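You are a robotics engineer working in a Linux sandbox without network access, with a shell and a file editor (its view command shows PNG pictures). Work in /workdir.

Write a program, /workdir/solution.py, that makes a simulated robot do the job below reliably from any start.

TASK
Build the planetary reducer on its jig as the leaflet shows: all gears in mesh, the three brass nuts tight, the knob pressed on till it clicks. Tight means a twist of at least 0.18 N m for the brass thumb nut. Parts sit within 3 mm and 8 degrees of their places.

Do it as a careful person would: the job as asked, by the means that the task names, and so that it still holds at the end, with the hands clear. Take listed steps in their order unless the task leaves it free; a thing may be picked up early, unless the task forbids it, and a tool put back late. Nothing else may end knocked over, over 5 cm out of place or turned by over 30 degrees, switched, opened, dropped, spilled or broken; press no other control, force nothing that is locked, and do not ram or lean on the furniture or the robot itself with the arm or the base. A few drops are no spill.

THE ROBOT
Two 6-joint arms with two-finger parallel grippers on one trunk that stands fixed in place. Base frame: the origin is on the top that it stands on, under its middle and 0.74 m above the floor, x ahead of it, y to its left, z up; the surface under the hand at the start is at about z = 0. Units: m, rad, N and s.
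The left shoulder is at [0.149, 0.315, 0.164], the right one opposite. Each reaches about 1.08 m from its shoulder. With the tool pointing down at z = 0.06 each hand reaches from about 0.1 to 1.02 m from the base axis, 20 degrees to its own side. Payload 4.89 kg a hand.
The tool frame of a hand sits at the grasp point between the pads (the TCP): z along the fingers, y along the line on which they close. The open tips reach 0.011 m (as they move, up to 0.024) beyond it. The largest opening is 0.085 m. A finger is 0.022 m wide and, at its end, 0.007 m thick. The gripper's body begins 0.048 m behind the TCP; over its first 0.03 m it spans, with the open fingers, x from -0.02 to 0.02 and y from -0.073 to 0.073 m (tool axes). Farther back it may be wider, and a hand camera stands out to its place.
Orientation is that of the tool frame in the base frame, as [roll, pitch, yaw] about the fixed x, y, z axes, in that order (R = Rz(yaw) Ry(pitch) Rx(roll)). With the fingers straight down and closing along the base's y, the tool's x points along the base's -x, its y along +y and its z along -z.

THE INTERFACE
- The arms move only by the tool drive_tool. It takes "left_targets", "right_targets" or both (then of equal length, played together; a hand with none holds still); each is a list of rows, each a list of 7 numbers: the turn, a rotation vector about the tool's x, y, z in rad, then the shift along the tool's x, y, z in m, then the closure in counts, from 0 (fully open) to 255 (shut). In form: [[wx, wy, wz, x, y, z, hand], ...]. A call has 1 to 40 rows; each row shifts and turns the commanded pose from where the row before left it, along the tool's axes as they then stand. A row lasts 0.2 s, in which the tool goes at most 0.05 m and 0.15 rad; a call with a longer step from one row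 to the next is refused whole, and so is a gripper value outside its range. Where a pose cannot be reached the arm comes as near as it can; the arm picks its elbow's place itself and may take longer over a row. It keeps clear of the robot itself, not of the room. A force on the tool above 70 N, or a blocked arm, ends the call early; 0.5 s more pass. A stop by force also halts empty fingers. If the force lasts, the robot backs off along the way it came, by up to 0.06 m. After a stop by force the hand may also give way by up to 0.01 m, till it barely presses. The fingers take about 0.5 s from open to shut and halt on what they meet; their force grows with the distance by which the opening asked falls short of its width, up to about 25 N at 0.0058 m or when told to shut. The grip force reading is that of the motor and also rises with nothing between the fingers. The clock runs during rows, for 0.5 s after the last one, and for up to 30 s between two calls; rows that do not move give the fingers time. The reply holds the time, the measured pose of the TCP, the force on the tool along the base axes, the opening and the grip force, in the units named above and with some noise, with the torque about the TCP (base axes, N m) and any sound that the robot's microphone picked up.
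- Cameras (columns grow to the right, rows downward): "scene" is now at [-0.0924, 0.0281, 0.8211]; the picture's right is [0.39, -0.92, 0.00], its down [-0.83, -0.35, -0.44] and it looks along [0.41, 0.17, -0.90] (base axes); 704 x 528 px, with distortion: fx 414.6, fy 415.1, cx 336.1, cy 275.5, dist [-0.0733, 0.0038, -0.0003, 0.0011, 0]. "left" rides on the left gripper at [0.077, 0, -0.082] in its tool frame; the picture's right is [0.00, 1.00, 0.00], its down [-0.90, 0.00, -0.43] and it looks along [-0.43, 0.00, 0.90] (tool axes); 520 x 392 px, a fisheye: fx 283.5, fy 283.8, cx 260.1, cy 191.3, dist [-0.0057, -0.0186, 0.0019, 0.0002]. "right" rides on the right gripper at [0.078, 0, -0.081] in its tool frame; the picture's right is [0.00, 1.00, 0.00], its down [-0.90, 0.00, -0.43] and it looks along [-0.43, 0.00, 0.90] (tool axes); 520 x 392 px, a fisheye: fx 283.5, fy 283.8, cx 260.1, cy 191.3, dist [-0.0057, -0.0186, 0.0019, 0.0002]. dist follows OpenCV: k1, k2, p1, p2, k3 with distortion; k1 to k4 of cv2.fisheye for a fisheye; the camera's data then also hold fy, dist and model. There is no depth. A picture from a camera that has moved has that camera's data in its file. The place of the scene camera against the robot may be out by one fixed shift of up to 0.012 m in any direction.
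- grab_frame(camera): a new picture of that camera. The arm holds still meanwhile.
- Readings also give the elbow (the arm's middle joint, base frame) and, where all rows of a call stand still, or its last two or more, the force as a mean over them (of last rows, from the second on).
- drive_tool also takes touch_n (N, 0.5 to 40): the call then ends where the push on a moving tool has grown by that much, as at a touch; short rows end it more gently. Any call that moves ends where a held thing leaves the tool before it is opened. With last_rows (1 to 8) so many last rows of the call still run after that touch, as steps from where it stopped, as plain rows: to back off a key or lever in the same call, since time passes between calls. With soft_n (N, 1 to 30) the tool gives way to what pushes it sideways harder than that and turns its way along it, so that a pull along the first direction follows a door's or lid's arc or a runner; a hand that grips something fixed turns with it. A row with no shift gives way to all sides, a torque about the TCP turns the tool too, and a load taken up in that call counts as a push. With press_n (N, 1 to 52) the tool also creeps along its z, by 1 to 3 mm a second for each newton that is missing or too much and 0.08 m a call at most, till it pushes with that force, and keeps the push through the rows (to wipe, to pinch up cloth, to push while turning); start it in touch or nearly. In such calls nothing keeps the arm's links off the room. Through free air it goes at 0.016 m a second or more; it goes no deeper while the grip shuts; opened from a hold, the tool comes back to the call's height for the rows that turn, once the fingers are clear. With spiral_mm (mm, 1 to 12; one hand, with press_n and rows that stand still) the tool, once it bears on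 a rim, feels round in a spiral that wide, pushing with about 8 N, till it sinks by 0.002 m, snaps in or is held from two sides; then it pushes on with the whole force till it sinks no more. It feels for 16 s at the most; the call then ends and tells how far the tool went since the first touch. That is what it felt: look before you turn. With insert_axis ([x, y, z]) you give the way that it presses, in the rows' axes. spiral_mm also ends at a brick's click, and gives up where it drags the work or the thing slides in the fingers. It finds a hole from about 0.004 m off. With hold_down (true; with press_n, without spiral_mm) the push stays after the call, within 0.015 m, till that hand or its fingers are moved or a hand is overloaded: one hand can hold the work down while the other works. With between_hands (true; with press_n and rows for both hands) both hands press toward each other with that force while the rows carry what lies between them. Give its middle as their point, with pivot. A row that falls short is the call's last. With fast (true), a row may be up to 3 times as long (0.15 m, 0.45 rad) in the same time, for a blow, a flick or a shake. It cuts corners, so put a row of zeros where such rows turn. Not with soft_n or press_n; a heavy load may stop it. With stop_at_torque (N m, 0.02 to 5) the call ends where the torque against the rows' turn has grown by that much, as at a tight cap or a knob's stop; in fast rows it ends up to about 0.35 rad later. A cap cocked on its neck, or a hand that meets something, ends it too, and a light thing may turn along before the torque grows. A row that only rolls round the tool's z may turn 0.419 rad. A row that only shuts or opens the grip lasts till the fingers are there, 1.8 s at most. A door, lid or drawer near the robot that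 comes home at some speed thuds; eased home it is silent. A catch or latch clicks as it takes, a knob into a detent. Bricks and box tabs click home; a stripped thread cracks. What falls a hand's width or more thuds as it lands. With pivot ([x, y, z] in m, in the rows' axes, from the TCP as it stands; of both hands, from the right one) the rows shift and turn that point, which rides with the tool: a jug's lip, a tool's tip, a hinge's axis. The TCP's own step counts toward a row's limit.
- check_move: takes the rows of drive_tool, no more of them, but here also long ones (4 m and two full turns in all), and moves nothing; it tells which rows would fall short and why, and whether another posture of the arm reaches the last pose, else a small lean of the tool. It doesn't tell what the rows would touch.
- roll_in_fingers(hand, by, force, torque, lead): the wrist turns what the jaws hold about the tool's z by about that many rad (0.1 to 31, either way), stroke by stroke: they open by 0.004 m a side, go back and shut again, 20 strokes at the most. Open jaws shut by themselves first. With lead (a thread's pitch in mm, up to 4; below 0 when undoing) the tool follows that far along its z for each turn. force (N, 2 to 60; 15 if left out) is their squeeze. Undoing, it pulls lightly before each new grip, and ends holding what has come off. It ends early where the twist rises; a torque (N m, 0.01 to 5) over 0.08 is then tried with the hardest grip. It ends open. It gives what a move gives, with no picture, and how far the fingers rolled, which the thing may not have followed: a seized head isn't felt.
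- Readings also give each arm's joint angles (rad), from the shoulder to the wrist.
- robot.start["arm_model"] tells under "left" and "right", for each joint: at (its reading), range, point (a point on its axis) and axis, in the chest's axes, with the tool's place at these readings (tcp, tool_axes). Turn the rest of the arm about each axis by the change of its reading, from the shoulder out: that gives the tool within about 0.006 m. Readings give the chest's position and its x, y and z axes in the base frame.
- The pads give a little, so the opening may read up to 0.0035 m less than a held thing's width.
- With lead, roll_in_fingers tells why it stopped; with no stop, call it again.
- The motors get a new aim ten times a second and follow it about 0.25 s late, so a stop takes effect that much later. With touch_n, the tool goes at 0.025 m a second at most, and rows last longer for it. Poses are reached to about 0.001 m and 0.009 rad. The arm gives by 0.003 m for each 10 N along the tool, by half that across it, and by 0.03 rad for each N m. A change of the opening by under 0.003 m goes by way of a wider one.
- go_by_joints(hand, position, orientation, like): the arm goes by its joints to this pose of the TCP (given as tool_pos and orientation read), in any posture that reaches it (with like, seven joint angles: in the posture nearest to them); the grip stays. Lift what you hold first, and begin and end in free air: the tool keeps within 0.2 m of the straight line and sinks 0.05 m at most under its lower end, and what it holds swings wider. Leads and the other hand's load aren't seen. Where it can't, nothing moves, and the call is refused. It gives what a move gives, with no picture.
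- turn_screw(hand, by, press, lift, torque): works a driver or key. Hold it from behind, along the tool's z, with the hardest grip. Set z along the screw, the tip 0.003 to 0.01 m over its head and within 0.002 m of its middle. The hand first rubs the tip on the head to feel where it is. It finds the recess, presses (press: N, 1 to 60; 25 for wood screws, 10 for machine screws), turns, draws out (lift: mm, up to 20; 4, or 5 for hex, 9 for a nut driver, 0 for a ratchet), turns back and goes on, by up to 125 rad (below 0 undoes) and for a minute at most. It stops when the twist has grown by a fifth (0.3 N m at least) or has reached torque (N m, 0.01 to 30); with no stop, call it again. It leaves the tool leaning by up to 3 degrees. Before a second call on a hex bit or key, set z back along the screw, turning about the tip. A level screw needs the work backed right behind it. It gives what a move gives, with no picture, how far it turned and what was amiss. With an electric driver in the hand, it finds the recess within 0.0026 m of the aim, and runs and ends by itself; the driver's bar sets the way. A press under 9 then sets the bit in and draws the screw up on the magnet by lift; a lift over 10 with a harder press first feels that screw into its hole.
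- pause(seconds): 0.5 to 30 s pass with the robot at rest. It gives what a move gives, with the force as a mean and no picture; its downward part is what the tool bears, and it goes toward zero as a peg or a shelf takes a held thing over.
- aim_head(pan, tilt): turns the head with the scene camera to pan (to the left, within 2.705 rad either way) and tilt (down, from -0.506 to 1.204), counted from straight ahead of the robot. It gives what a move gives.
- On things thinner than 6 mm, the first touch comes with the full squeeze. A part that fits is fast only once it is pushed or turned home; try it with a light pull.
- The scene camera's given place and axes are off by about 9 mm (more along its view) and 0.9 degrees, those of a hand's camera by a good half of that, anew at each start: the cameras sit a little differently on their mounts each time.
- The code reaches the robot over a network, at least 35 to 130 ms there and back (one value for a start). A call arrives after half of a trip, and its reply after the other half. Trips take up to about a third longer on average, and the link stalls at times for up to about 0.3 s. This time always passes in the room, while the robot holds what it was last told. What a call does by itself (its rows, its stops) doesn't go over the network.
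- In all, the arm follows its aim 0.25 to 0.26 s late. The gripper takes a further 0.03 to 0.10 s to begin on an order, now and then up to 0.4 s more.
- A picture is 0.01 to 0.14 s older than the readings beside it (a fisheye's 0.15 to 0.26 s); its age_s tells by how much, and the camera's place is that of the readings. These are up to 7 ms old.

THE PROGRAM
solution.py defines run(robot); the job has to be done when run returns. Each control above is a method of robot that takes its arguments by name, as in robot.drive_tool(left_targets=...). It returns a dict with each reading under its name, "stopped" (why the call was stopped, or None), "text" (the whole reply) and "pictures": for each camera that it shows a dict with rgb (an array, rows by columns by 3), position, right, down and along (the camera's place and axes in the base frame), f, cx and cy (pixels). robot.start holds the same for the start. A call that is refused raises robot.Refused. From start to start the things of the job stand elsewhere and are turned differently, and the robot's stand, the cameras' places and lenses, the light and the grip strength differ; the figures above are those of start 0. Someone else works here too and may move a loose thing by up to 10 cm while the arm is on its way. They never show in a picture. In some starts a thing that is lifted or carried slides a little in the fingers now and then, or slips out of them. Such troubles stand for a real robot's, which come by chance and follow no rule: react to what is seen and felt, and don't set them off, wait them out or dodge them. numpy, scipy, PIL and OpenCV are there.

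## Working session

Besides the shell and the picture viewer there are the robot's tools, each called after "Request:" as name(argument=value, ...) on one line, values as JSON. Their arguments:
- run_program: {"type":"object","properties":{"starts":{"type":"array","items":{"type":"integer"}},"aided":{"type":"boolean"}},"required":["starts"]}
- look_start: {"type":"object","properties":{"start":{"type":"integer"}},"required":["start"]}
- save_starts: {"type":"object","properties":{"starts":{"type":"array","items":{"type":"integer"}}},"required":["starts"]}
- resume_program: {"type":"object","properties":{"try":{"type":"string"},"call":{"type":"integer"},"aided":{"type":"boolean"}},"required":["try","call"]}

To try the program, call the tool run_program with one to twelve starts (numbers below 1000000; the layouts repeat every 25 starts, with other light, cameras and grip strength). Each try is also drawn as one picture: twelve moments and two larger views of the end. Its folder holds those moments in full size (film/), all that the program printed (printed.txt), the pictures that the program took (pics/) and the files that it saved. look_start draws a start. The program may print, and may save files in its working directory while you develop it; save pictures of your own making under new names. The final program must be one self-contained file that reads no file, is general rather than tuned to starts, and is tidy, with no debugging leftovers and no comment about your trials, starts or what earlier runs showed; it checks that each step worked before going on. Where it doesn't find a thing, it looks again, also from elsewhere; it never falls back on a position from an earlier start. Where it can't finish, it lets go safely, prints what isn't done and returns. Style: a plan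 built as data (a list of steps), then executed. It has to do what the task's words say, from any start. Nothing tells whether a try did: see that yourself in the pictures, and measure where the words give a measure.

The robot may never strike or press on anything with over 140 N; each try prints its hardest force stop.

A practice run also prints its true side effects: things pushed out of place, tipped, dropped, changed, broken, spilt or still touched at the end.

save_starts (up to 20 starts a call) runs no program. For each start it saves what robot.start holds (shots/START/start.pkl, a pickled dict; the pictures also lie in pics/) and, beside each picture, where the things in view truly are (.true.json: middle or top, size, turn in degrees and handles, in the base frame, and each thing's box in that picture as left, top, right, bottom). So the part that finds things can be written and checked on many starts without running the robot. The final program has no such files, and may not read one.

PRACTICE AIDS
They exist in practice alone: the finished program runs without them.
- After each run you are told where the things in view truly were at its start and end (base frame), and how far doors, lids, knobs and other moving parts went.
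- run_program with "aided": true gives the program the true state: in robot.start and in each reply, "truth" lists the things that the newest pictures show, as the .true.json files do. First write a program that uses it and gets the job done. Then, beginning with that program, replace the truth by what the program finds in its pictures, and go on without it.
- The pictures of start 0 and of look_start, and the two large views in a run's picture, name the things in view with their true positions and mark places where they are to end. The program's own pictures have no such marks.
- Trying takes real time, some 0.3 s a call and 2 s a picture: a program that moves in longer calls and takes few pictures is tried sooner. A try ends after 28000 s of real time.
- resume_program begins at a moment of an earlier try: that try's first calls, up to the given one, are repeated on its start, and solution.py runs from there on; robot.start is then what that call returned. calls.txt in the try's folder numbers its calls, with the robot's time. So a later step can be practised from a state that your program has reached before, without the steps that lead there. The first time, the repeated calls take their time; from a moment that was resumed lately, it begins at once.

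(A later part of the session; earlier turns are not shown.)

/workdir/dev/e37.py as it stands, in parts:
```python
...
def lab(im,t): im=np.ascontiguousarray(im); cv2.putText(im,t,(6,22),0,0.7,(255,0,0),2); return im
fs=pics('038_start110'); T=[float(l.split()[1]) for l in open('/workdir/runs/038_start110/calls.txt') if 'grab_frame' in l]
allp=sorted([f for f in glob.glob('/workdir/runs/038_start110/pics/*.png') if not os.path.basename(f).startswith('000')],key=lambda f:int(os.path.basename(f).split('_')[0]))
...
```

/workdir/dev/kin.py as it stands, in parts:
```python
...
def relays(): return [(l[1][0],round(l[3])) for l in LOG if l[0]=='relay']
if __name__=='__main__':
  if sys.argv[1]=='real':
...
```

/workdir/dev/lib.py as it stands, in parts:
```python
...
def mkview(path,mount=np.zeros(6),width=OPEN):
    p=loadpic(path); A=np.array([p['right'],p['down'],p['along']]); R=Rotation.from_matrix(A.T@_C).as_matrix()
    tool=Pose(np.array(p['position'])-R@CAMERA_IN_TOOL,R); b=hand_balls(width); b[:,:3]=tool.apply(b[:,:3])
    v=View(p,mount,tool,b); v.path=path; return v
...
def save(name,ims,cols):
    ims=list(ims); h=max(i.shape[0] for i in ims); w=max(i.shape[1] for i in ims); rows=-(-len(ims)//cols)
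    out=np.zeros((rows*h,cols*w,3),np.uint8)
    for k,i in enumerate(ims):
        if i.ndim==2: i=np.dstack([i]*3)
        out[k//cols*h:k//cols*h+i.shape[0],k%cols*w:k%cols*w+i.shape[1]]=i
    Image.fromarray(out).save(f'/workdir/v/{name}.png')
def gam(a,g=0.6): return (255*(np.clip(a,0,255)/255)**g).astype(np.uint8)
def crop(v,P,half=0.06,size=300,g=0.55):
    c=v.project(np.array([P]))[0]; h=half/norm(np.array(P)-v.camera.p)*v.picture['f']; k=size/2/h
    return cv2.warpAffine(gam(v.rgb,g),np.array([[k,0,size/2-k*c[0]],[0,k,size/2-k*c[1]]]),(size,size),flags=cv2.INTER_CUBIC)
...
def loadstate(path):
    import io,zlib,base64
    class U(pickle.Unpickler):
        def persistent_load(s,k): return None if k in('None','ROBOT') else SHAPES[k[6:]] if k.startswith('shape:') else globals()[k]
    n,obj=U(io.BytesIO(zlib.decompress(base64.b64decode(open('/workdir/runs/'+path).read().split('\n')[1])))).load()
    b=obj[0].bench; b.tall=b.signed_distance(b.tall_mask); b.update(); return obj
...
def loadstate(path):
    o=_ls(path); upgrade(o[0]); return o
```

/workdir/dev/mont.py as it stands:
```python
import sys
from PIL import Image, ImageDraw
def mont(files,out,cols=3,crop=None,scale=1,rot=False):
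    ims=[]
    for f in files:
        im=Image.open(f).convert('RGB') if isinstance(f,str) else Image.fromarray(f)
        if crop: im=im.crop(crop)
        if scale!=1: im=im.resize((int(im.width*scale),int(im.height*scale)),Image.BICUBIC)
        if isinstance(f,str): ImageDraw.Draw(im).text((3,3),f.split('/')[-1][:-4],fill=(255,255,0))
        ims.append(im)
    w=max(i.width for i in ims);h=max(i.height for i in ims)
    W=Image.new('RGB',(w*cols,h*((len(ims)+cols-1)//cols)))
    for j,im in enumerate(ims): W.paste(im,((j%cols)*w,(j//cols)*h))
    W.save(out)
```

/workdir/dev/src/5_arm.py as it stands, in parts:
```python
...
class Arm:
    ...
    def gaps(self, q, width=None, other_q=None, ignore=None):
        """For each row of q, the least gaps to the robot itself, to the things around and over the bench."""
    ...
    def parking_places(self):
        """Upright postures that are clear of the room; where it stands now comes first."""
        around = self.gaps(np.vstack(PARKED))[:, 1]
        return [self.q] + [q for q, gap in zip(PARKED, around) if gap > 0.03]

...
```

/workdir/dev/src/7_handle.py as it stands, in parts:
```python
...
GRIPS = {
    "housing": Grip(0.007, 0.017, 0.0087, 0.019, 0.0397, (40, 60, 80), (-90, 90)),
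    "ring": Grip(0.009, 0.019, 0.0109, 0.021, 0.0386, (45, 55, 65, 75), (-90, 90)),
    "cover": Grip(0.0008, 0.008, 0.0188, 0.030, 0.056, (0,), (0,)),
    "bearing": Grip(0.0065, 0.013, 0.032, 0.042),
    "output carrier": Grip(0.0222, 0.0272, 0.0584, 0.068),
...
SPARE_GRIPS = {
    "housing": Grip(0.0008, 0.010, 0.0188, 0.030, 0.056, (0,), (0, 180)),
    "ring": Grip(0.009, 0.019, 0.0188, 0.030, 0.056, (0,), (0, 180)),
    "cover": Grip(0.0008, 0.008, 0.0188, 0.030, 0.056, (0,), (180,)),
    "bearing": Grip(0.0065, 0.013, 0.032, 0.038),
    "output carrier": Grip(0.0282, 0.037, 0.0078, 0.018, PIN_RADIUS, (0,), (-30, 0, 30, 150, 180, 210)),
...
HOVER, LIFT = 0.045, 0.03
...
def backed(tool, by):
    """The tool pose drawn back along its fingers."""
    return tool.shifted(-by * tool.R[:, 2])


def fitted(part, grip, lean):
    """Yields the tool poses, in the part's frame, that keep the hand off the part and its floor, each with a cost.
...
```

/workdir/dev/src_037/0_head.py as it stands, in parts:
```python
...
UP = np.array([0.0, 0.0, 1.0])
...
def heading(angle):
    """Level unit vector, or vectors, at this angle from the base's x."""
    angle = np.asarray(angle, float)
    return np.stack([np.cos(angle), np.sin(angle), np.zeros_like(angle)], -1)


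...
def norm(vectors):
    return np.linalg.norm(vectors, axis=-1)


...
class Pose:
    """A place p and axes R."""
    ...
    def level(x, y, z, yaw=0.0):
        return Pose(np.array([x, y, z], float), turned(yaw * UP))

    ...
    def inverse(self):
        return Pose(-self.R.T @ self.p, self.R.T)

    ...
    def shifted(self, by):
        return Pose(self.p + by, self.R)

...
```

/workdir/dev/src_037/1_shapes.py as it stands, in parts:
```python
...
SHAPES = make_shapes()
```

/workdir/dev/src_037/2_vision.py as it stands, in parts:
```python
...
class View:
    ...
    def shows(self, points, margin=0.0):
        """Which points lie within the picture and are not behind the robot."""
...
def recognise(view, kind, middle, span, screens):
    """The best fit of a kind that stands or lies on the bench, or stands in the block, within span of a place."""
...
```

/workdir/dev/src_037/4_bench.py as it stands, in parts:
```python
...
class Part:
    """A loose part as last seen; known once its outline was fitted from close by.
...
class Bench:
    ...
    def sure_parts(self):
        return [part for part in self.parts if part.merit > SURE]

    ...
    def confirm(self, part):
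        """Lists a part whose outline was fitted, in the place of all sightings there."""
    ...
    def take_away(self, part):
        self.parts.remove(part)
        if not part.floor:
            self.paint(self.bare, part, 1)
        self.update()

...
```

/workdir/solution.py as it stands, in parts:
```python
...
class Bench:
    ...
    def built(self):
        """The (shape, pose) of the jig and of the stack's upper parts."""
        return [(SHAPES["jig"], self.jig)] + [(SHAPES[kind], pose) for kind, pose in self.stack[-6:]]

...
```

View /workdir/v/a.png

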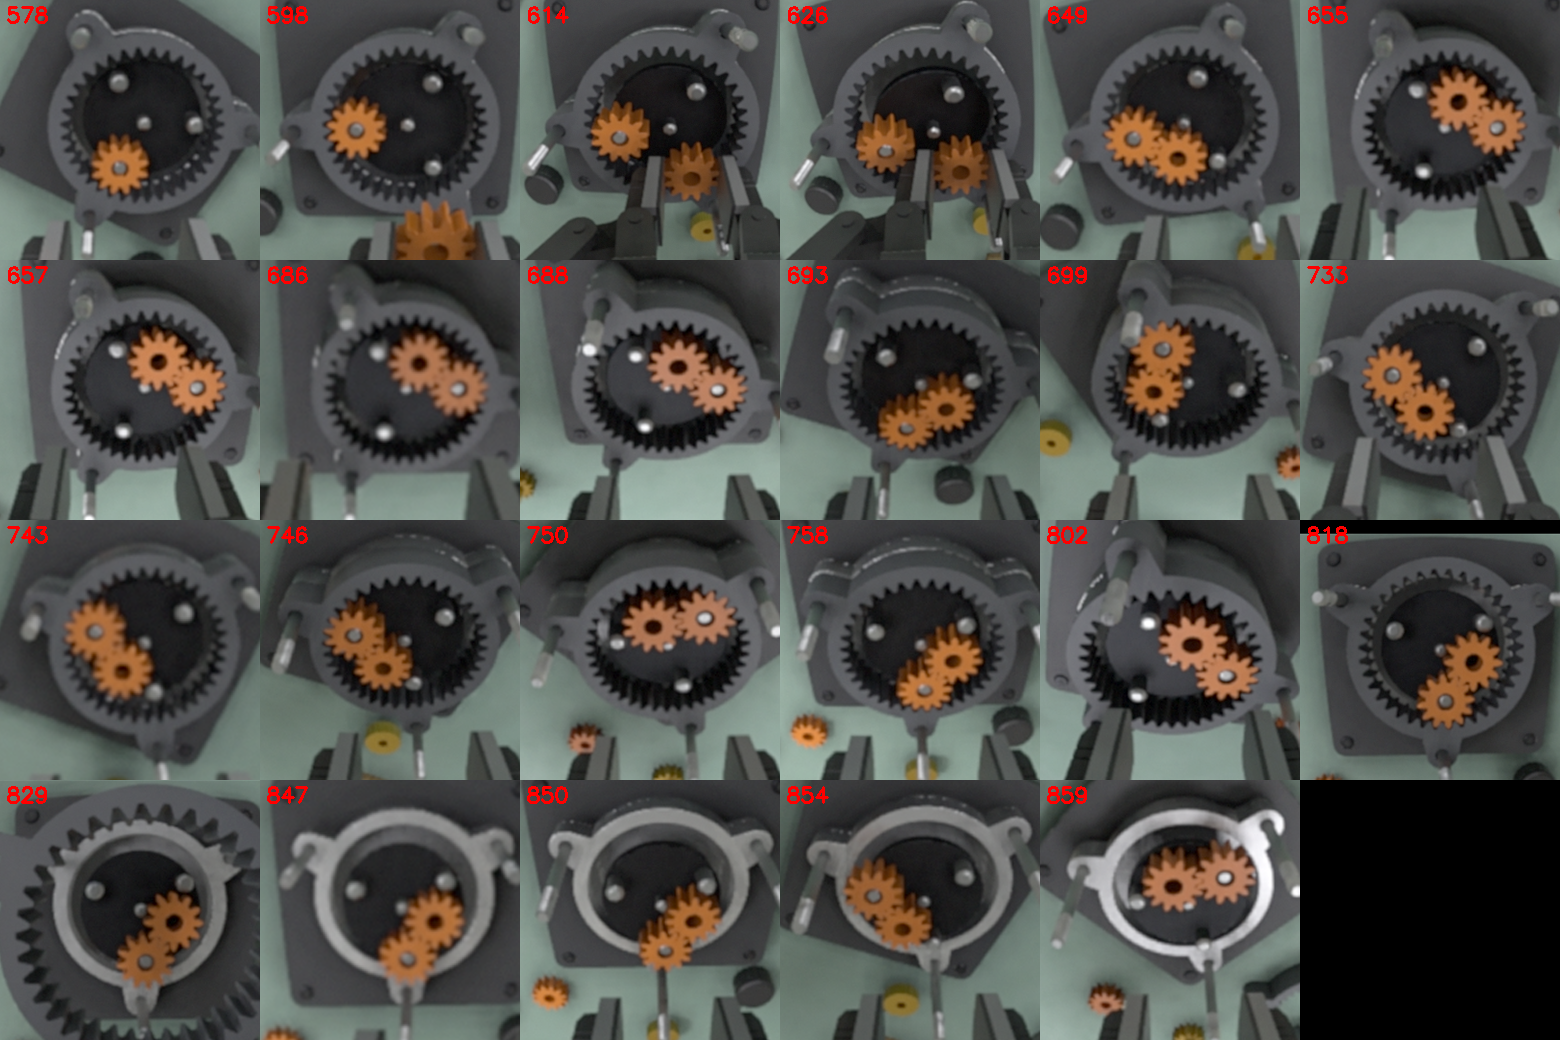

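```bash
cd /workdir; cat > dev/e38.py <<'E'
from kin import *
np.set_printoptions(precision=1,suppress=True,linewidth=200)
B=loadstate('028_start12/state_0.b64')[0]
for q in B.bench.parts: q.__dict__.setdefault('awkward',False)
B.bench.feet=np.array([[*B.left.chain.base, 0.085], [*B.right.chain.base, 0.085], [0, 0, 0, 0.05]])
for kind in ('bearing','planet'):
  [B.bench.take_away(q) for q in B.bench.sure_parts() if q.kind==kind]
  part=Part(kind,Pose.level(*(B.left.chain.base+(0.075+SHAPES[kind].radius)*heading(0.165))[:2],0,0.3),known=True); B.bench.confirm(part)
  for arm in (B.right,B.left):
    for lean in (0.25,0.5,0.8,1.1,-0.5,-0.8,-1.1):
        out=[]
        for grip in (GRIPS[kind],SPARE_GRIPS[kind]):
          for pose,cost in fitted(part,grip,lean):
            g=part.pose@pose; q=arm.chain.inverse([backed(g,HOVER),g,g.shifted(LIFT*UP)])
            if q is None: continue
            G=max((arm.gaps(q,grip.clear,pk,part).min(0) for pk in arm.other.parking_places()),key=lambda G:G[0])
            out.append((min(G[0]-0.003,G[1]+0.002,G[2]+0.002),G*1000,round(np.degrees(g.yaw)),round(cost*1000,1)))
        out.sort(key=lambda o:-o[0]); print(kind,arm.name,lean,[o[1:] for o in out[:2]])
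E
dev/py e38.py
```

```text
bearing right 0.25 [(array([-13.9,   2.5,   5.9]), 2, np.float64(0.0)), (array([-13.9,   2.5,   5.4]), 2, np.float64(0.0))]
bearing right 0.5 [(array([-7.5,  1.2,  3.8]), 2, np.float64(0.0)), (array([-7.5,  1.2,  3.4]), 2, np.float64(0.0))]
bearing right 0.8 [(array([-21. , -34.2,   3.8]), -13, np.float64(1.4)), (array([-21. , -34.2,   3.8]), -13, np.float64(1.4))]
bearing right 1.1 []
bearing right -0.5 [(array([-18.2,  -5.5,   3.8]), 167, np.float64(0.0)), (array([-18.2,  -5.5,   3.4]), 167, np.float64(0.0))]
bearing right -0.8 [(array([-13.7,  -1.5,   1.6]), 167, np.float64(0.0)), (array([-13.7,  -1.5,   1.3]), 167, np.float64(0.0))]
bearing right -1.1 []
bearing left 0.25 []
bearing left 0.5 [(array([-25.8,   2.5,   3.8]), 17, np.float64(0.0)), (array([-25.8,   2.5,   3.4]), 17, np.float64(0.0))]
bearing left 0.8 [(array([-5.6, -7. ,  0.5]), 2, np.float64(0.6)), (array([-5.6, -7. ,  0.5]), 2, np.float64(0.6))]
bearing left 1.1 []
bearing left -0.5 [(array([-25.8,   2.5,   3.8]), -163, np.float64(0.0)), (array([-25.8,   2.5,   3.4]), -163, np.float64(0.0))]
bearing left -0.8 [(array([-3.2,  3.6,  1.6]), -178, np.float64(0.0)), (array([-3.2,  3.6,  1.3]), -178, np.float64(0.0))]
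bearing left -1.1 []
planet right 0.25 [(array([-16.2,  -1.5,   5.3]), 2, np.float64(0.0)), (array([-16.2,   0.5,   4.6]), 7, np.float64(0.0))]
planet right 0.5 [(array([-9.7,  0.5,  3.4]), 2, np.float64(0.0)), (array([-13.1,  -1.5,   2.7]), -3, np.float64(0.0))]
planet right 0.8 [(array([-11.1, -19. ,   0.3]), -3, np.float64(0.6)), (array([-13.9, -19. ,   1.8]), -3, np.float64(1.0))]
planet right 1.1 []
planet right -0.5 [(array([-20.3,  -6.3,   2.7]), 167, np.float64(0.0)), (array([-20.5,  -1.5,   2.7]), 177, np.float64(0.0))]
planet right -0.8 [(array([-8.7,  0.5,  0.6]), 177, np.float64(0.0)), (array([-11.7,  -5.5,   3.5]), 177, np.float64(0.6))]
planet right -1.1 []
planet left 0.25 []
planet left 0.5 [(array([-28. ,   0.5,   2.7]), 17, np.float64(0.0)), (array([-29.6,  -5.5,   2.7]), 27, np.float64(0.0))]
planet left 0.8 [(array([-4.4,  0.5,  0.3]), 7, np.float64(0.6)), (array([-7.1, -1.5,  1.8]), 7, np.float64(1.0))]
planet left 1.1 []
planet left -0.5 [(array([-28. ,   0.5,   2.7]), -163, np.float64(0.0)), (array([-29.6,  -5.5,   2.7]), -153, np.float64(0.0))]
planet left -0.8 [(array([-2.2,  2.5,  0.6]), -173, np.float64(0.0)), (array([-5. ,  0.5,  3.5]), -173, np.float64(0.6))]
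planet left -1.1 []
```

```bash
cd /workdir; cmp solution.py dev/final_038.py && echo same
```

```text
same
```

Request:
run_program(starts=[122,123,124,125,126,127,128,129,130,131,132,133])

```text
start 122: the program ran to its end; ended at 1899 s after 665 calls; force stops 0; side effects: none; picture: runs/039_start122/film.png
truly, at the start (base frame, m): bearing housing middle [0.411, 0.464, 0.009], turned -80.0 degrees; ball bearing middle [0.43, 0.585, 0.007], turned 177.0 degrees; output carrier middle [0.296, 0.188, 0.019], turned 150.0 degrees; middle carrier middle [0.412, 0.085, 0.015], turned -96.0 degrees; sun gear middle [0.175, 0.332, 0.017], turned -145.0 degrees; reducer cover middle [0.367, -0.063, 0.004], turned 98.0 degrees; ring gear middle [0.555, 0.609, 0.01], turned 98.0 degrees; planet gear middle [0.512, -0.02, 0.006], turned 54.0 degrees; planet gear middle [0.41, 0.17, 0.006], turned -178.0 degrees; planet gear middle [0.139, 0.2, 0.006], turned 65.0 degrees; ring gear middle [0.199, 0.635, 0.01], turned 90.0 degrees; planet gear middle [0.099, -0.014, 0.006], turned -162.0 degrees; planet gear middle [0.127, 0.065, 0.006], turned -117.0 degrees; planet gear middle [0.217, 0.086, 0.006], turned 148.0 degrees; input knob middle [0.213, 0.2, 0.009], turned -105.0 degrees; brass thumb nut middle [0.431, 0.354, 0.008], turned 163.0 degrees
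truly, at the end (base frame, m): bearing housing middle [0.289, 0.286, 0.023], turned 30.0 degrees; reducer cover middle [0.289, 0.273, 0.073], turned 150.0 degrees; ring gear middle [0.289, 0.273, 0.059], turned 150.0 degrees; planet gear middle [0.282, 0.259, 0.062], turned 26.0 degrees; ring gear middle [0.289, 0.273, 0.04], turned 150.0 degrees; planet gear middle [0.281, 0.3, 0.062], turned 118.0 degrees; planet gear middle [0.318, 0.281, 0.062], turned -94.0 degrees; input knob middle [0.294, 0.28, 0.088], turned -76.0 degrees; brass thumb nut middle [0.267, 0.325, 0.084], turned 178.0 degrees; brass thumb nut middle [0.345, 0.28, 0.084], turned -33.0 degrees; brass thumb nut middle [0.267, 0.235, 0.084], turned 41.0 degrees
right camera: the pictures do not bear out the jig's outline
right camera: the pictures do not bear out the jig's outline
right camera: the pictures do not bear out the jig's outline
The reducer is built.

start 123: the program ran to its end; ended at 1909 s after 728 calls; force stops 0; side effects: none; picture: runs/039_start123/film.png
truly, at the start (base frame, m): bearing housing middle [0.422, 0.332, 0.009], turned -13.0 degrees; ball bearing middle [0.131, 0.277, 0.007], turned 46.0 degrees; output carrier middle [0.294, 0.263, 0.019], turned -82.0 degrees; middle carrier middle [0.377, 0.077, 0.015], turned 88.0 degrees; sun gear middle [0.259, 0.0, 0.017], turned 100.0 degrees; reducer cover middle [0.512, -0.139, 0.004], turned 101.0 degrees; ring gear middle [0.489, 0.552, 0.01], turned -98.0 degrees; planet gear middle [0.263, -0.066, 0.006], turned 76.0 degrees; planet gear middle [0.217, 0.185, 0.006], turned 154.0 degrees; planet gear middle [0.079, 0.02, 0.006], turned 88.0 degrees; ring gear middle [0.213, 0.553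, 0.01], turned -172.0 degrees; planet gear middle [0.406, 0.155, 0.006], turned -169.0 degrees; planet gear middle [0.123, -0.1, 0.006], turned 118.0 degrees; planet gear middle [0.357, 0.004, 0.006], turned -86.0 degrees; input knob middle [0.185, 0.091, 0.009], turned 23.0 degrees; brass thumb nut middle [0.466, 0.213, 0.008], turned -146.0 degrees
truly, at the end (base frame, m): bearing housing middle [0.29, 0.187, 0.023], turned 30.0 degrees; reducer cover middle [0.29, 0.187, 0.073], turned 30.0 degrees; ring gear middle [0.289, 0.186, 0.059], turned 30.0 degrees; ring gear middle [0.301, 0.18, 0.04], turned -90.0 degrees; input knob middle [0.294, 0.18, 0.088], turned 23.0 degrees; brass thumb nut middle [0.345, 0.18, 0.084], turned -143.0 degrees; brass thumb nut middle [0.267, 0.225, 0.084], turned 140.0 degrees; brass thumb nut middle [0.267, 0.135, 0.084], turned 6.0 degrees
planet: the part slipped out of the fingers
cover: the cover has slid in the fingers
nut: the part slipped out of the fingers
The reducer is built.

start 124: the program ran to its end; ended at 1601 s after 608 calls; force stops 0; side effects: none; picture: runs/039_start124/film.png
truly, at the start (base frame, m): bearing housing middle [0.431, 0.346, 0.009], turned -82.0 degrees; ball bearing middle [0.12, 0.265, 0.007], turned -35.0 degrees; output carrier middle [0.264, 0.084, 0.019], turned 161.0 degrees; middle carrier middle [0.158, 0.18, 0.015], turned -166.0 degrees; sun gear middle [0.139, -0.053, 0.017], turned 25.0 degrees; reducer cover middle [0.456, -0.159, 0.004], turned 164.0 degrees; ring gear middle [0.518, 0.515, 0.01], turned -156.0 degrees; planet gear middle [0.115, 0.027, 0.006], turned 14.0 degrees; planet gear middle [0.226, 0.01, 0.006], turned 10.0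 degrees; planet gear middle [0.401, 0.106, 0.006], turned 94.0 degrees; ring gear middle [0.335, 0.525, 0.01], turned 47.0 degrees; planet gear middle [0.13, 0.083, 0.006], turned -87.0 degrees; planet gear middle [0.298, -0.016, 0.006], turned 42.0 degrees; planet gear middle [0.227, -0.123, 0.006], turned 118.0 degrees; input knob middle [0.359, -0.148, 0.009], turned 84.0 degrees; brass thumb nut middle [0.325, 0.295, 0.008], turned 9.0 degrees
truly, at the end (base frame, m): bearing housing middle [0.289, 0.187, 0.023], turned 30.0 degrees; output carrier middle [0.293, 0.18, 0.029], turned 0.0 degrees; middle carrier middle [0.294, 0.18, 0.052], turned 121.0 degrees; reducer cover middle [0.29, 0.173, 0.073], turned 150.0 degrees; ring gear middle [0.301, 0.18, 0.059], turned -90.0 degrees; planet gear middle [0.281, 0.201, 0.043], turned 90.0 degrees; planet gear middle [0.317, 0.18, 0.043], turned 89.0 degrees; ring gear middle [0.289, 0.187, 0.04], turned 30.0 degrees; input knob middle [0.294, 0.18, 0.088], turned 140.0 degrees; brass thumb nut middle [0.345, 0.18, 0.084], turned 75.0 degrees; brass thumb nut middle [0.267, 0.225, 0.084], turned -93.0 degrees; brass thumb nut middle [0.267, 0.135, 0.084], turned 176.0 degrees
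cover: the cover has slid in the fingers
The reducer is built.

start 125: the program ran to its end; ended at 429 s after 137 calls; force stops 0; side effects: none; picture: runs/039_start125/film.png
truly, at the start (base frame, m): bearing housing middle [0.434, 0.38, 0.009], turned -76.0 degrees; ball bearing middle [0.188, 0.396, 0.007], turned 28.0 degrees; output carrier middle [0.298, 0.29, 0.019], turned -25.0 degrees; middle carrier middle [0.163, -0.136, 0.015], turned -59.0 degrees; sun gear middle [0.282, 0.078, 0.017], turned -20.0 degrees; reducer cover middle [0.518, -0.158, 0.004], turned 139.0 degrees; ring gear middle [0.446, 0.564, 0.01], turned 44.0 degrees; planet gear middle [0.333, -0.105, 0.006], turned 145.0 degrees; planet gear middle [0.103, 0.082, 0.006], turned -35.0 degrees; planet gear middle [0.147, 0.211, 0.006], turned 115.0 degrees; ring gear middle [0.206, 0.562, 0.01], turned -107.0 degrees; planet gear middle [0.199, 0.33, 0.006], turned 167.0 degrees; planet gear middle [0.402, 0.246, 0.006], turned 135.0 degrees; planet gear middle [0.395, 0.049, 0.006], turned -8.0 degrees; input knob middle [0.134, 0.142, 0.009], turned 52.0 degrees; brass thumb nut middle [0.431, 0.115, 0.008], turned 163.0 degrees
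truly, at the end (base frame, m): bearing housing middle [0.289, 0.187, 0.023], turned 30.0 degrees; ball bearing middle [0.188, 0.396, 0.007], turned 28.0 degrees; output carrier middle [0.298, 0.29, 0.019], turned -25.0 degrees; middle carrier middle [0.163, -0.136, 0.015], turned -59.0 degrees; sun gear middle [0.282, 0.078, 0.017], turned -20.0 degrees; reducer cover middle [0.518, -0.158, 0.004], turned 139.0 degrees; ring gear middle [0.446, 0.564, 0.01], turned 44.0 degrees; planet gear middle [0.333, -0.105, 0.006], turned 145.0 degrees; planet gear middle [0.103, 0.082, 0.006], turned -35.0 degrees; planet gear middle [0.147, 0.211, 0.006], turned 115.0 degrees; ring gear middle [0.206, 0.562, 0.01], turned -107.0 degrees; planet gear middle [0.199, 0.33, 0.006], turned 167.0 degrees; planet gear middle [0.402, 0.246, 0.006], turned 135.0 degrees; planet gear middle [0.395, 0.049, 0.006], turned -8.0 degrees; input knob middle [0.134, 0.142, 0.009], turned 52.0 degrees; brass thumb nut middle [0.431, 0.115, 0.008], turned 163.0 degrees
bearing: the bearing has been moved
bearing: the bearing has been moved
Stopped: no bearing was found.  Not done: bearing, output carrier, ring, planet, planet, planet, middle carrier, ring, planet, planet, planet, sun, cover, nut, nut, nut, knob.

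start 126: the program ran to its end; ended at 1542 s after 607 calls; force stops 0; side effects: none; picture: runs/039_start126/film.png
truly, at the start (base frame, m): bearing housing middle [0.424, 0.307, 0.009], turned -81.0 degrees; ball bearing middle [0.389, 0.161, 0.007], turned -144.0 degrees; output carrier middle [0.206, 0.241, 0.019], turned -43.0 degrees; middle carrier middle [0.438, 0.084, 0.015], turned -178.0 degrees; sun gear middle [0.292, -0.086, 0.017], turned 36.0 degrees; reducer cover middle [0.509, -0.142, 0.004], turned 159.0 degrees; ring gear middle [0.444, 0.535, 0.01], turned 179.0 degrees; planet gear middle [0.307, 0.017, 0.006], turned -82.0 degrees; planet gear middle [0.278, 0.092, 0.006], turned -170.0 degrees; planet gear middle [0.101, -0.119, 0.006], turned -68.0 degrees; ring gear middle [0.254, 0.564, 0.01], turned -22.0 degrees; planet gear middle [0.127, 0.08, 0.006], turned 169.0 degrees; planet gear middle [0.328, 0.095, 0.006], turned 41.0 degrees; planet gear middle [0.199, 0.014, 0.006], turned 127.0 degrees; input knob middle [0.191, 0.103, 0.009], turned -40.0 degrees; brass thumb nut middle [0.331, 0.275, 0.008], turned -139.0 degrees
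truly, at the end (base frame, m): bearing housing middle [0.29, 0.187, 0.023], turned 30.0 degrees; output carrier middle [0.294, 0.18, 0.029], turned -1.0 degrees; middle carrier middle [0.294, 0.18, 0.052], turned 115.0 degrees; reducer cover middle [0.289, 0.186, 0.073], turned 30.0 degrees; ring gear middle [0.301, 0.179, 0.059], turned -90.0 degrees; planet gear middle [0.318, 0.179, 0.043], turned -57.0 degrees; ring gear middle [0.29, 0.187, 0.04], turned 30.0 degrees; planet gear middle [0.283, 0.201, 0.043], turned 32.0 degrees; input knob middle [0.294, 0.18, 0.088], turned -38.0 degrees; brass thumb nut middle [0.345, 0.18, 0.084], turned 140.0 degrees; brass thumb nut middle [0.267, 0.135, 0.084], turned 93.0 degrees; brass thumb nut middle [0.267, 0.225, 0.084], turned -101.0 degrees
sun: the sun has slid in the fingers
The reducer is built.

start 127: the program ran to its end; ended at 1631 s after 631 calls; force stops 0; side effects: none; picture: runs/039_start127/film.png
truly, at the start (base frame, m): bearing housing middle [0.434, 0.154, 0.009], turned -99.0 degrees; ball bearing middle [0.31, -0.096, 0.007], turned -154.0 degrees; output carrier middle [0.156, 0.307, 0.019], turned 70.0 degrees; middle carrier middle [0.174, 0.057, 0.015], turned -33.0 degrees; sun gear middle [0.262, -0.029, 0.017], turned -62.0 degrees; reducer cover middle [0.508, -0.255, 0.004], turned 109.0 degrees; ring gear middle [0.472, 0.458, 0.01], turned -36.0 degrees; planet gear middle [0.154, 0.156, 0.006], turned 135.0 degrees; planet gear middle [0.326, -0.256, 0.006], turned -141.0 degrees; planet gear middle [0.119, -0.16, 0.006], turned -11.0 degrees; ring gear middle [0.202, 0.443, 0.01], turned 40.0 degrees; planet gear middle [0.437, 0.039, 0.006],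 turned -138.0 degrees; planet gear middle [0.203, -0.148, 0.006], turned -63.0 degrees; planet gear middle [0.155, -0.035, 0.006], turned 36.0 degrees; input knob middle [0.071, -0.06, 0.009], turned 91.0 degrees; brass thumb nut middle [0.39, -0.086, 0.008], turned 22.0 degrees
truly, at the end (base frame, m): bearing housing middle [0.289, 0.087, 0.023], turned 30.0 degrees; reducer cover middle [0.289, 0.087, 0.073], turned 30.0 degrees; ring gear middle [0.289, 0.074, 0.059], turned 150.0 degrees; ring gear middle [0.289, 0.087, 0.04], turned 30.0 degrees; input knob middle [0.292, 0.081, 0.088], turned 28.0 degrees; brass thumb nut middle [0.267, 0.125, 0.084], turned 0.0 degrees; brass thumb nut middle [0.345, 0.08, 0.084], turned -47.0 degrees; brass thumb nut middle [0.267, 0.035, 0.084], turned 7.0 degrees
ring: the part slipped out of the fingers
The reducer is built.

start 128: the program ran to its end; ended at 1929 s after 723 calls; force stops 0; side effects: none; picture: runs/039_start128/film.png
truly, at the start (base frame, m): bearing housing middle [0.422, 0.492, 0.009], turned -86.0 degrees; ball bearing middle [0.157, 0.21, 0.007], turned -35.0 degrees; output carrier middle [0.297, 0.701, 0.019], turned -171.0 degrees; middle carrier middle [0.026, 0.204, 0.015], turned 121.0 degrees; sun gear middle [0.313, 0.412, 0.017], turned 31.0 degrees; reducer cover middle [0.517, -0.017, 0.004], turned 73.0 degrees; ring gear middle [0.462, 0.663, 0.01], turned -159.0 degrees; planet gear middle [0.188, 0.039, 0.006], turned -145.0 degrees; planet gear middle [0.182, 0.409, 0.006], turned 125.0 degrees; planet gear middle [0.369, 0.038, 0.006], turned -17.0 degrees; ring gear middle [0.162, 0.57, 0.01], turned 111.0 degrees; planet gear middle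 [0.358, 0.233, 0.006], turned -172.0 degrees; planet gear middle [0.428, 0.273, 0.006], turned -137.0 degrees; planet gear middle [0.467, 0.16, 0.006], turned -44.0 degrees; input knob middle [0.267, 0.229, 0.009], turned 13.0 degrees; brass thumb nut middle [0.438, 0.353, 0.008], turned 43.0 degrees
truly, at the end (base frame, m): bearing housing middle [0.289, 0.336, 0.023], turned 30.0 degrees; output carrier middle [0.293, 0.33, 0.029], turned -118.0 degrees; middle carrier middle [0.293, 0.33, 0.052], turned 126.0 degrees; reducer cover middle [0.289, 0.323, 0.073], turned 150.0 degrees; ring gear middle [0.301, 0.33, 0.059], turned -89.0 degrees; planet gear middle [0.283, 0.308, 0.062], turned 170.0 degrees; planet gear middle [0.282, 0.309, 0.043], turned 88.0 degrees; ring gear middle [0.29, 0.323, 0.04], turned 150.0 degrees; planet gear middle [0.317, 0.331, 0.043], turned 147.0 degrees; planet gear middle [0.317, 0.332, 0.062], turned -160.0 degrees; input knob middle [0.293, 0.33, 0.088], turned -22.0 degrees; brass thumb nut middle [0.267, 0.375, 0.084], turned -6.0 degrees; brass thumb nut middle [0.267, 0.285, 0.084], turned -154.0 degrees; brass thumb nut middle [0.345, 0.33, 0.084], turned 23.0 degrees
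planet: the fingers missed the planet
sun: the sun has slid in the fingers
sun: the sun has slid in the fingers
sun: the sun has slid in the fingers
The reducer is built.

start 129: the program ran to its end; ended at 1724 s after 684 calls; force stops 0; side effects: none; picture: runs/039_start129/film.png
truly, at the start (base frame, m): bearing housing middle [0.42, 0.343, 0.009], turned -88.0 degrees; ball bearing middle [0.201, 0.177, 0.007], turned 90.0 degrees; output carrier middle [0.275, 0.263, 0.019], turned 132.0 degrees; middle carrier middle [0.33, 0.066, 0.015], turned 54.0 degrees; sun gear middle [0.237, -0.19, 0.017], turned 86.0 degrees; reducer cover middle [0.461, -0.154, 0.004], turned -3.0 degrees; ring gear middle [0.457, 0.521, 0.01], turned -64.0 degrees; planet gear middle [0.441, 0.058, 0.006], turned -50.0 degrees; planet gear middle [0.434, 0.196, 0.006], turned 109.0 degrees; planet gear middle [0.104, -0.015, 0.006], turned 1.0 degrees; ring gear middle [0.257, 0.581, 0.01], turned 166.0 degrees; planet gear middle [0.173, -0.012, 0.006], turned -112.0 degrees; planet gear middle [0.334, -0.044, 0.006], turned 83.0 degrees; planet gear middle [0.223, -0.048, 0.006], turned 74.0 degrees; input knob middle [0.363, -0.144, 0.009], turned -97.0 degrees; brass thumb nut middle [0.129, 0.139, 0.008], turned 24.0 degrees
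truly, at the end (base frame, m): bearing housing middle [0.289, 0.186, 0.023], turned 30.0 degrees; middle carrier middle [0.294, 0.18, 0.052], turned -1.0 degrees; sun gear middle [0.294, 0.18, 0.072], turned 84.0 degrees; reducer cover middle [0.301, 0.18, 0.073], turned -90.0 degrees; ring gear middle [0.301, 0.18, 0.04], turned -90.0 degrees; planet gear middle [0.281, 0.16, 0.062], turned 92.0 degrees; ring gear middle [0.301, 0.18, 0.059], turned -90.0 degrees; planet gear middle [0.318, 0.18, 0.062], turned 33.0 degrees; planet gear middle [0.282, 0.201, 0.062], turned 154.0 degrees; input knob middle [0.294, 0.18, 0.088], turned -126.0 degrees; brass thumb nut middle [0.267, 0.225, 0.084], turned -46.0 degrees; brass thumb nut middle [0.345, 0.18, 0.084], turned 155.0 degrees; brass thumb nut middle [0.267, 0.135, 0.084], turned 162.0 degrees
output carrier: the output carrier has been moved
cover: the cover has slid in the fingers
The reducer is built.

start 130: the program ran to its end; ended at 2027 s after 680 calls; force stops 0; side effects: none; picture: runs/039_start130/film.png
truly, at the start (base frame, m): bearing housing middle [0.412, 0.452, 0.009], turned 65.0 degrees; ball bearing middle [0.17, 0.478, 0.007], turned 87.0 degrees; output carrier middle [0.189, 0.541, 0.019], turned -179.0 degrees; middle carrier middle [0.16, 0.205, 0.015], turned 69.0 degrees; sun gear middle [0.405, 0.271, 0.017], turned -35.0 degrees; reducer cover middle [0.188, 0.005, 0.004], turned 112.0 degrees; ring gear middle [0.392, 0.749, 0.01], turned -33.0 degrees; planet gear middle [0.246, 0.109, 0.006], turned 92.0 degrees; planet gear middle [0.37, -0.006, 0.006], turned 85.0 degrees; planet gear middle [0.44, 0.069, 0.006], turned -129.0 degrees; ring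 gear middle [0.071, 0.688, 0.01], turned 5.0 degrees; planet gear middle [0.22, 0.281, 0.006], turned -11.0 degrees; planet gear middle [0.21, 0.398, 0.006], turned -11.0 degrees; planet gear middle [0.332, 0.165, 0.006], turned 12.0 degrees; input knob middle [0.334, 0.276, 0.009], turned 116.0 degrees; brass thumb nut middle [0.089, 0.301, 0.008], turned 162.0 degrees
truly, at the end (base frame, m): bearing housing middle [0.289, 0.373, 0.023], turned 150.0 degrees; middle carrier middle [0.293, 0.38, 0.052], turned 121.0 degrees; sun gear middle [0.293, 0.38, 0.072], turned -55.0 degrees; reducer cover middle [0.289, 0.387, 0.073], turned 30.0 degrees; ring gear middle [0.3, 0.38, 0.059], turned -90.0 degrees; planet gear middle [0.317, 0.381, 0.062], turned 87.0 degrees; planet gear middle [0.282, 0.359, 0.062], turned 57.0 degrees; planet gear middle [0.28, 0.401, 0.062], turned -62.0 degrees; ring gear middle [0.289, 0.386, 0.04], turned 30.0 degrees; planet gear middle [0.317, 0.38, 0.043], turned 179.0 degrees; planet gear middle [0.281, 0.359, 0.043], turned -30.0 degrees; input knob middle [0.293, 0.38, 0.088], turned 115.0 degrees; brass thumb nut middle [0.267, 0.425, 0.084], turned 146.0 degrees; brass thumb nut middle [0.345, 0.38, 0.084], turned 68.0 degrees; brass thumb nut middle [0.267, 0.335, 0.084], turned -27.0 degrees
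housing: the part slipped out of the fingers
bearing: the left arm would come too near to the robot
bearing: the part slipped out of the fingers
The reducer is built.

start 131: the program ran to its end; ended at 1824 s after 664 calls; force stops 1, the hardest at 70 N; side effects: none; picture: runs/039_start131/film.png
truly, at the start (base frame, m): bearing housing middle [0.391, 0.449, 0.009], turned -88.0 degrees; ball bearing middle [0.306, 0.181, 0.007], turned -169.0 degrees; output carrier middle [0.342, 0.673, 0.019], turned 16.0 degrees; middle carrier middle [0.396, 0.213, 0.015], turned -54.0 degrees; sun gear middle [0.283, -0.021, 0.017], turned -93.0 degrees; reducer cover middle [0.453, -0.01, 0.004], turned -98.0 degrees; ring gear middle [0.468, 0.596, 0.01], turned -69.0 degrees; planet gear middle [0.285, 0.052, 0.006], turned 138.0 degrees; planet gear middle [0.27, -0.088, 0.006], turned 125.0 degrees; planet gear middle [0.181, 0.23, 0.006], turned -129.0 degrees; ring gear middle [0.072, 0.581, 0.01], turned 29.0 degrees; planet gear middle [0.188, 0.38, 0.006], turned 156.0 degrees; planet gear middle [0.131, 0.278, 0.006], turned -172.0 degrees; planet gear middle [0.235, 0.186, 0.006], turned -11.0 degrees; input knob middle [0.344, 0.096, 0.009], turned -8.0 degrees; brass thumb nut middle [0.197, 0.289, 0.008], turned 159.0 degrees
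truly, at the end (base frame, m): bearing housing middle [0.301, 0.28, 0.023], turned -90.0 degrees; sun gear middle [0.294, 0.28, 0.072], turned -141.0 degrees; reducer cover middle [0.302, 0.28, 0.073], turned -90.0 degrees; ring gear middle [0.301, 0.28, 0.059], turned -90.0 degrees; ring gear middle [0.289, 0.274, 0.041], turned 150.0 degrees; input knob middle [0.344, 0.096, 0.009], turned -8.0 degrees; brass thumb nut middle [0.345, 0.28, 0.084], turned -25.0 degrees; brass thumb nut middle [0.442, 0.293, 0.008], turned 98.0 degrees; brass thumb nut middle [0.267, 0.325, 0.084], turned 59.0 degrees
ring: the left arm would come too near to the robot
sun: the sun has slid in the fingers
Stopped: no nut was found.  Not done: nut, knob.

start 132: the program ran to its end; ended at 2552 s after 917 calls; force stops 1, the hardest at 70 N; side effects: none; picture: runs/039_start132/film.png
truly, at the start (base frame, m): bearing housing middle [0.419, 0.248, 0.009], turned 155.0 degrees; ball bearing middle [0.188, 0.145, 0.007], turned -128.0 degrees; output carrier middle [0.109, 0.036, 0.019], turned 161.0 degrees; middle carrier middle [0.358, -0.304, 0.015], turned -1.0 degrees; sun gear middle [0.435, 0.088, 0.017], turned -108.0 degrees; reducer cover middle [0.422, -0.183, 0.004], turned 135.0 degrees; ring gear middle [0.533, 0.439, 0.01], turned -83.0 degrees; planet gear middle [0.388, 0.007, 0.006], turned -36.0 degrees; planet gear middle [0.313, -0.17, 0.006], turned -161.0 degrees; planet gear middle [0.457, 0.008, 0.006], turned 124.0 degrees; ring gear middle [0.282, 0.417, 0.01], turned -108.0 degrees; planet gear middle [0.255, -0.168, 0.006], turned 66.0 degrees; planet gear middle [0.428, -0.293, 0.006], turned 10.0 degrees; planet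 gear middle [0.246, -0.271, 0.006], turned -4.0 degrees; input knob middle [0.182, -0.062, 0.009], turned -138.0 degrees; brass thumb nut middle [0.297, 0.177, 0.008], turned -95.0 degrees
truly, at the end (base frame, m): bearing housing middle [0.289, 0.087, 0.023], turned 30.0 degrees; middle carrier middle [0.293, 0.08, 0.052], turned 2.0 degrees; reducer cover middle [0.29, 0.073, 0.073], turned 150.0 degrees; ring gear middle [0.301, 0.08, 0.059], turned -90.0 degrees; ring gear middle [0.289, 0.087, 0.04], turned 30.0 degrees; planet gear middle [0.317, 0.081, 0.062], turned 28.0 degrees; planet gear middle [0.282, 0.059, 0.062], turned -34.0 degrees; planet gear middle [0.281, 0.101, 0.062], turned 55.0 degrees; input knob middle [0.294, 0.08, 0.088], turned -141.0 degrees; brass thumb nut middle [0.267, 0.125, 0.084], turned -179.0 degrees; brass thumb nut middle [0.267, 0.035, 0.084], turned -155.0 degrees; brass thumb nut middle [0.345, 0.08, 0.084], turned -52.0 degrees
housing: the part slipped out of the fingers
housing: the fingers missed the housing
housing: the part slipped out of the fingers
housing: the part slipped out of the fingers
bearing: the part slipped out of the fingers
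planet: the planet has slid in the fingers
sun: the sun has slid in the fingers
sun: the sun has slid in the fingers
The reducer is built.

start 133: the program ran to its end; ended at 1554 s after 664 calls; force stops 0; side effects: none; picture: runs/039_start133/film.png
truly, at the start (base frame, m): bearing housing middle [0.41, 0.377, 0.009], turned -93.0 degrees; ball bearing middle [0.405, 0.527, 0.007], turned -57.0 degrees; output carrier middle [0.132, 0.288, 0.019], turned -47.0 degrees; middle carrier middle [0.443, 0.116, 0.015], turned 52.0 degrees; sun gear middle [0.13, 0.049, 0.017], turned 43.0 degrees; reducer cover middle [0.445, -0.03, 0.004], turned -95.0 degrees; ring gear middle [0.471, 0.657, 0.01], turned 127.0 degrees; planet gear middle [0.242, 0.167, 0.006], turned -159.0 degrees; planet gear middle [0.235, 0.111, 0.006], turned 6.0 degrees; planet gear middle [0.422, -0.126, 0.006], turned -172.0 degrees; ring gear middle [0.16, 0.726, 0.01], turned 62.0 degrees; planet gear middle [0.21, -0.097, 0.006], turned -152.0 degrees; planet gear middle [0.224, 0.064, 0.006], turned -113.0 degrees; planet gear middle [0.125, 0.19, 0.006], turned -134.0 degrees; input knob middle [0.299, -0.005, 0.009], turned 34.0 degrees; brass thumb nut middle [0.132, 0.506, 0.008], turned 63.0 degrees
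truly, at the end (base frame, m): bearing housing middle [0.289, 0.287, 0.023], turned 30.0 degrees; sun gear middle [0.294, 0.281, 0.072], turned 124.0 degrees; reducer cover middle [0.289, 0.287, 0.073], turned 30.0 degrees; ring gear middle [0.289, 0.274, 0.041], turned 150.0 degrees; ring gear middle [0.29, 0.274, 0.06], turned 150.0 degrees; input knob middle [0.298, -0.009, 0.009], turned 34.0 degrees; brass thumb nut middle [0.132, 0.507, 0.008], turned 63.0 degrees; brass thumb nut middle [0.345, 0.28, 0.084], turned 18.0 degrees; brass thumb nut middle [0.243, 0.004, 0.008], turned 64.0 degrees
housing: the part slipped out of the fingers
planet: the part slipped out of the fingers
cover: the cover has slid in the fingers
nut: the arm fell short of its aim
nut: the arm fell short of its aim
nut: the arm fell short of its aim
nut: the arm fell short of its aim
nut: the arm fell short of its aim
nut: the arm fell short of its aim
nut: the arm fell short of its aim
nut: the arm fell short of its aim
nut: the arm fell short of its aim
nut: the arm fell short of its aim
Stopped: the nut could not be put in.  Not done: nut, nut, knob.
```

```bash
cd /workdir
cat > dev/e40.py <<'E'
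from lib import *
def lab(im,t): im=np.ascontiguousarray(im); cv2.putText(im,t,(6,22),0,0.7,(255,0,0),2); return im
def shots(run):
    T=[(int(l.split()[0]),float(l.split()[1])) for l in open(f'/workdir/runs/{run}/calls.txt') if 'grab_frame' in l]
    allp=sorted([f for f in glob.glob(f'/workdir/runs/{run}/pics/*.png') if not os.path.basename(f).startswith('000')],key=lambda f:int(os.path.basename(f).split('_')[0]))
    return [(n,t,f) for (n,t),f in zip(T,allp)]
if __name__=='__main__':
    ims=[]; P=np.array([0.188,0.396,0.007])
    for n,t,f in shots('039_start125'):
        v=mkview(f)
        if t>150 and v.shows(P[None])[0] and norm(v.camera.p-P)<0.27:
            s=recognise(v,'bearing',P*[1,1,0],0.015,[]).support
            ims.append(lab(crop(v,P,0.04,260,0.7),'%d %s %.2f'%(n,f[-8],s))); print(n,t,os.path.basename(f),v.camera.p.round(3),round(float(s),2))
    save('a',ims[:18],6)
    ims=[]; P=np.array([0.442,0.293,0.008])
    for n,t,f in shots('039_start131'):
        v=mkview(f)
        if (t>1480 or t<100) and v.shows(P[None])[0]: ims.append(lab(crop(v,P,0.06,195,0.7),'%d %.0f'%(n,t)))
    save('b',ims[:40],8)
    S=shots('039_start133'); print([(n,t) for n,t,f in S[-8:]])
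    save('c',[lab(cv2.resize(gam(mkview(f).rgb,0.7),(390,294)),'%d %s %.0f'%(n,f[-8],t)) for n,t,f in S[-8:]],4)
E
dev/py e40.py; tail -45 runs/039_start133/calls.txt | tr '\n' ';'; echo; tail -2 runs/039_start133/printed.txt; ls runs/039_start131/film
```

```text
62 180.8 080_right.png [0.28  0.358 0.145] 0.53
65 194.5 084_right.png [0.296 0.364 0.133] 0.58
67 197.2 086_right.png [0.28  0.357 0.145] 0.53
70 208.9 090_right.png [0.298 0.399 0.133] 0.59
72 211.6 092_right.png [0.286 0.396 0.145] 0.49
81 246.1 103_right.png [0.279 0.396 0.151] 0.55
87 281.0 111_right.png [0.236 0.275 0.199] 0.62
89 284.5 113_right.png [0.283 0.395 0.151] 0.7
[(606, 1299.7), (612, 1310.7), (615, 1317.8), (622, 1325.9), (624, 1330.6), (639, 1501.8), (643, 1519.7), (646, 1530.0)]
620 1324.8 s drive_tool;621 1325.8 s drive_tool;622 1325.9 s grab_frame;623 1330.6 s drive_tool;624 1330.6 s grab_frame;625 1333.1 s drive_tool;626 1335.7 s drive_tool;627 1337.7 s drive_tool;628 1399.2 s roll_in_fingers;629 1468.5 s roll_in_fingers;630 1491.1 s roll_in_fingers;631 1492.2 s drive_tool;632 1493.2 s drive_tool;633 1494.2 s drive_tool;634 1497.2 s drive_tool;635 1498.4 s drive_tool;636 1499.2 s drive_tool;637 1500.8 s drive_tool;638 1501.8 s drive_tool;639 1501.8 s grab_frame;640 1510.2 s drive_tool;641 1518.8 s drive_tool;642 1519.6 s drive_tool;643 1519.7 s grab_frame;644 1527.2 s drive_tool;645 1529.9 s drive_tool;646 1530.0 s grab_frame;647 1530.7 s check_move;648 1533.4 s drive_tool;649 1534.8 s drive_tool;650 1535.9 s drive_tool;651 1536.9 s drive_tool;652 1537.7 s drive_tool;653 1538.5 s drive_tool;654 1539.3 s drive_tool;655 1540.2 s drive_tool;656 1541.0 s drive_tool;657 1541.8 s drive_tool;658 1542.6 s drive_tool;659 1543.3 s drive_tool;660 1544.2 s drive_tool;661 1544.9 s drive_tool;662 1546.5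 s drive_tool;663 1547.5 s drive_tool;664 1554.2 s drive_tool;
nut: the arm fell short of its aim
Stopped: the nut could not be put in.  Not done: nut, nut, knob.
00_0s.png
01_50s.png
02_135s.png
03_203s.png
04_301s.png
05_428s.png
06_550s.png
07_756s.png
08_1042s.png
09_1300s.png
10_1583s.png
11_1824s.png
```

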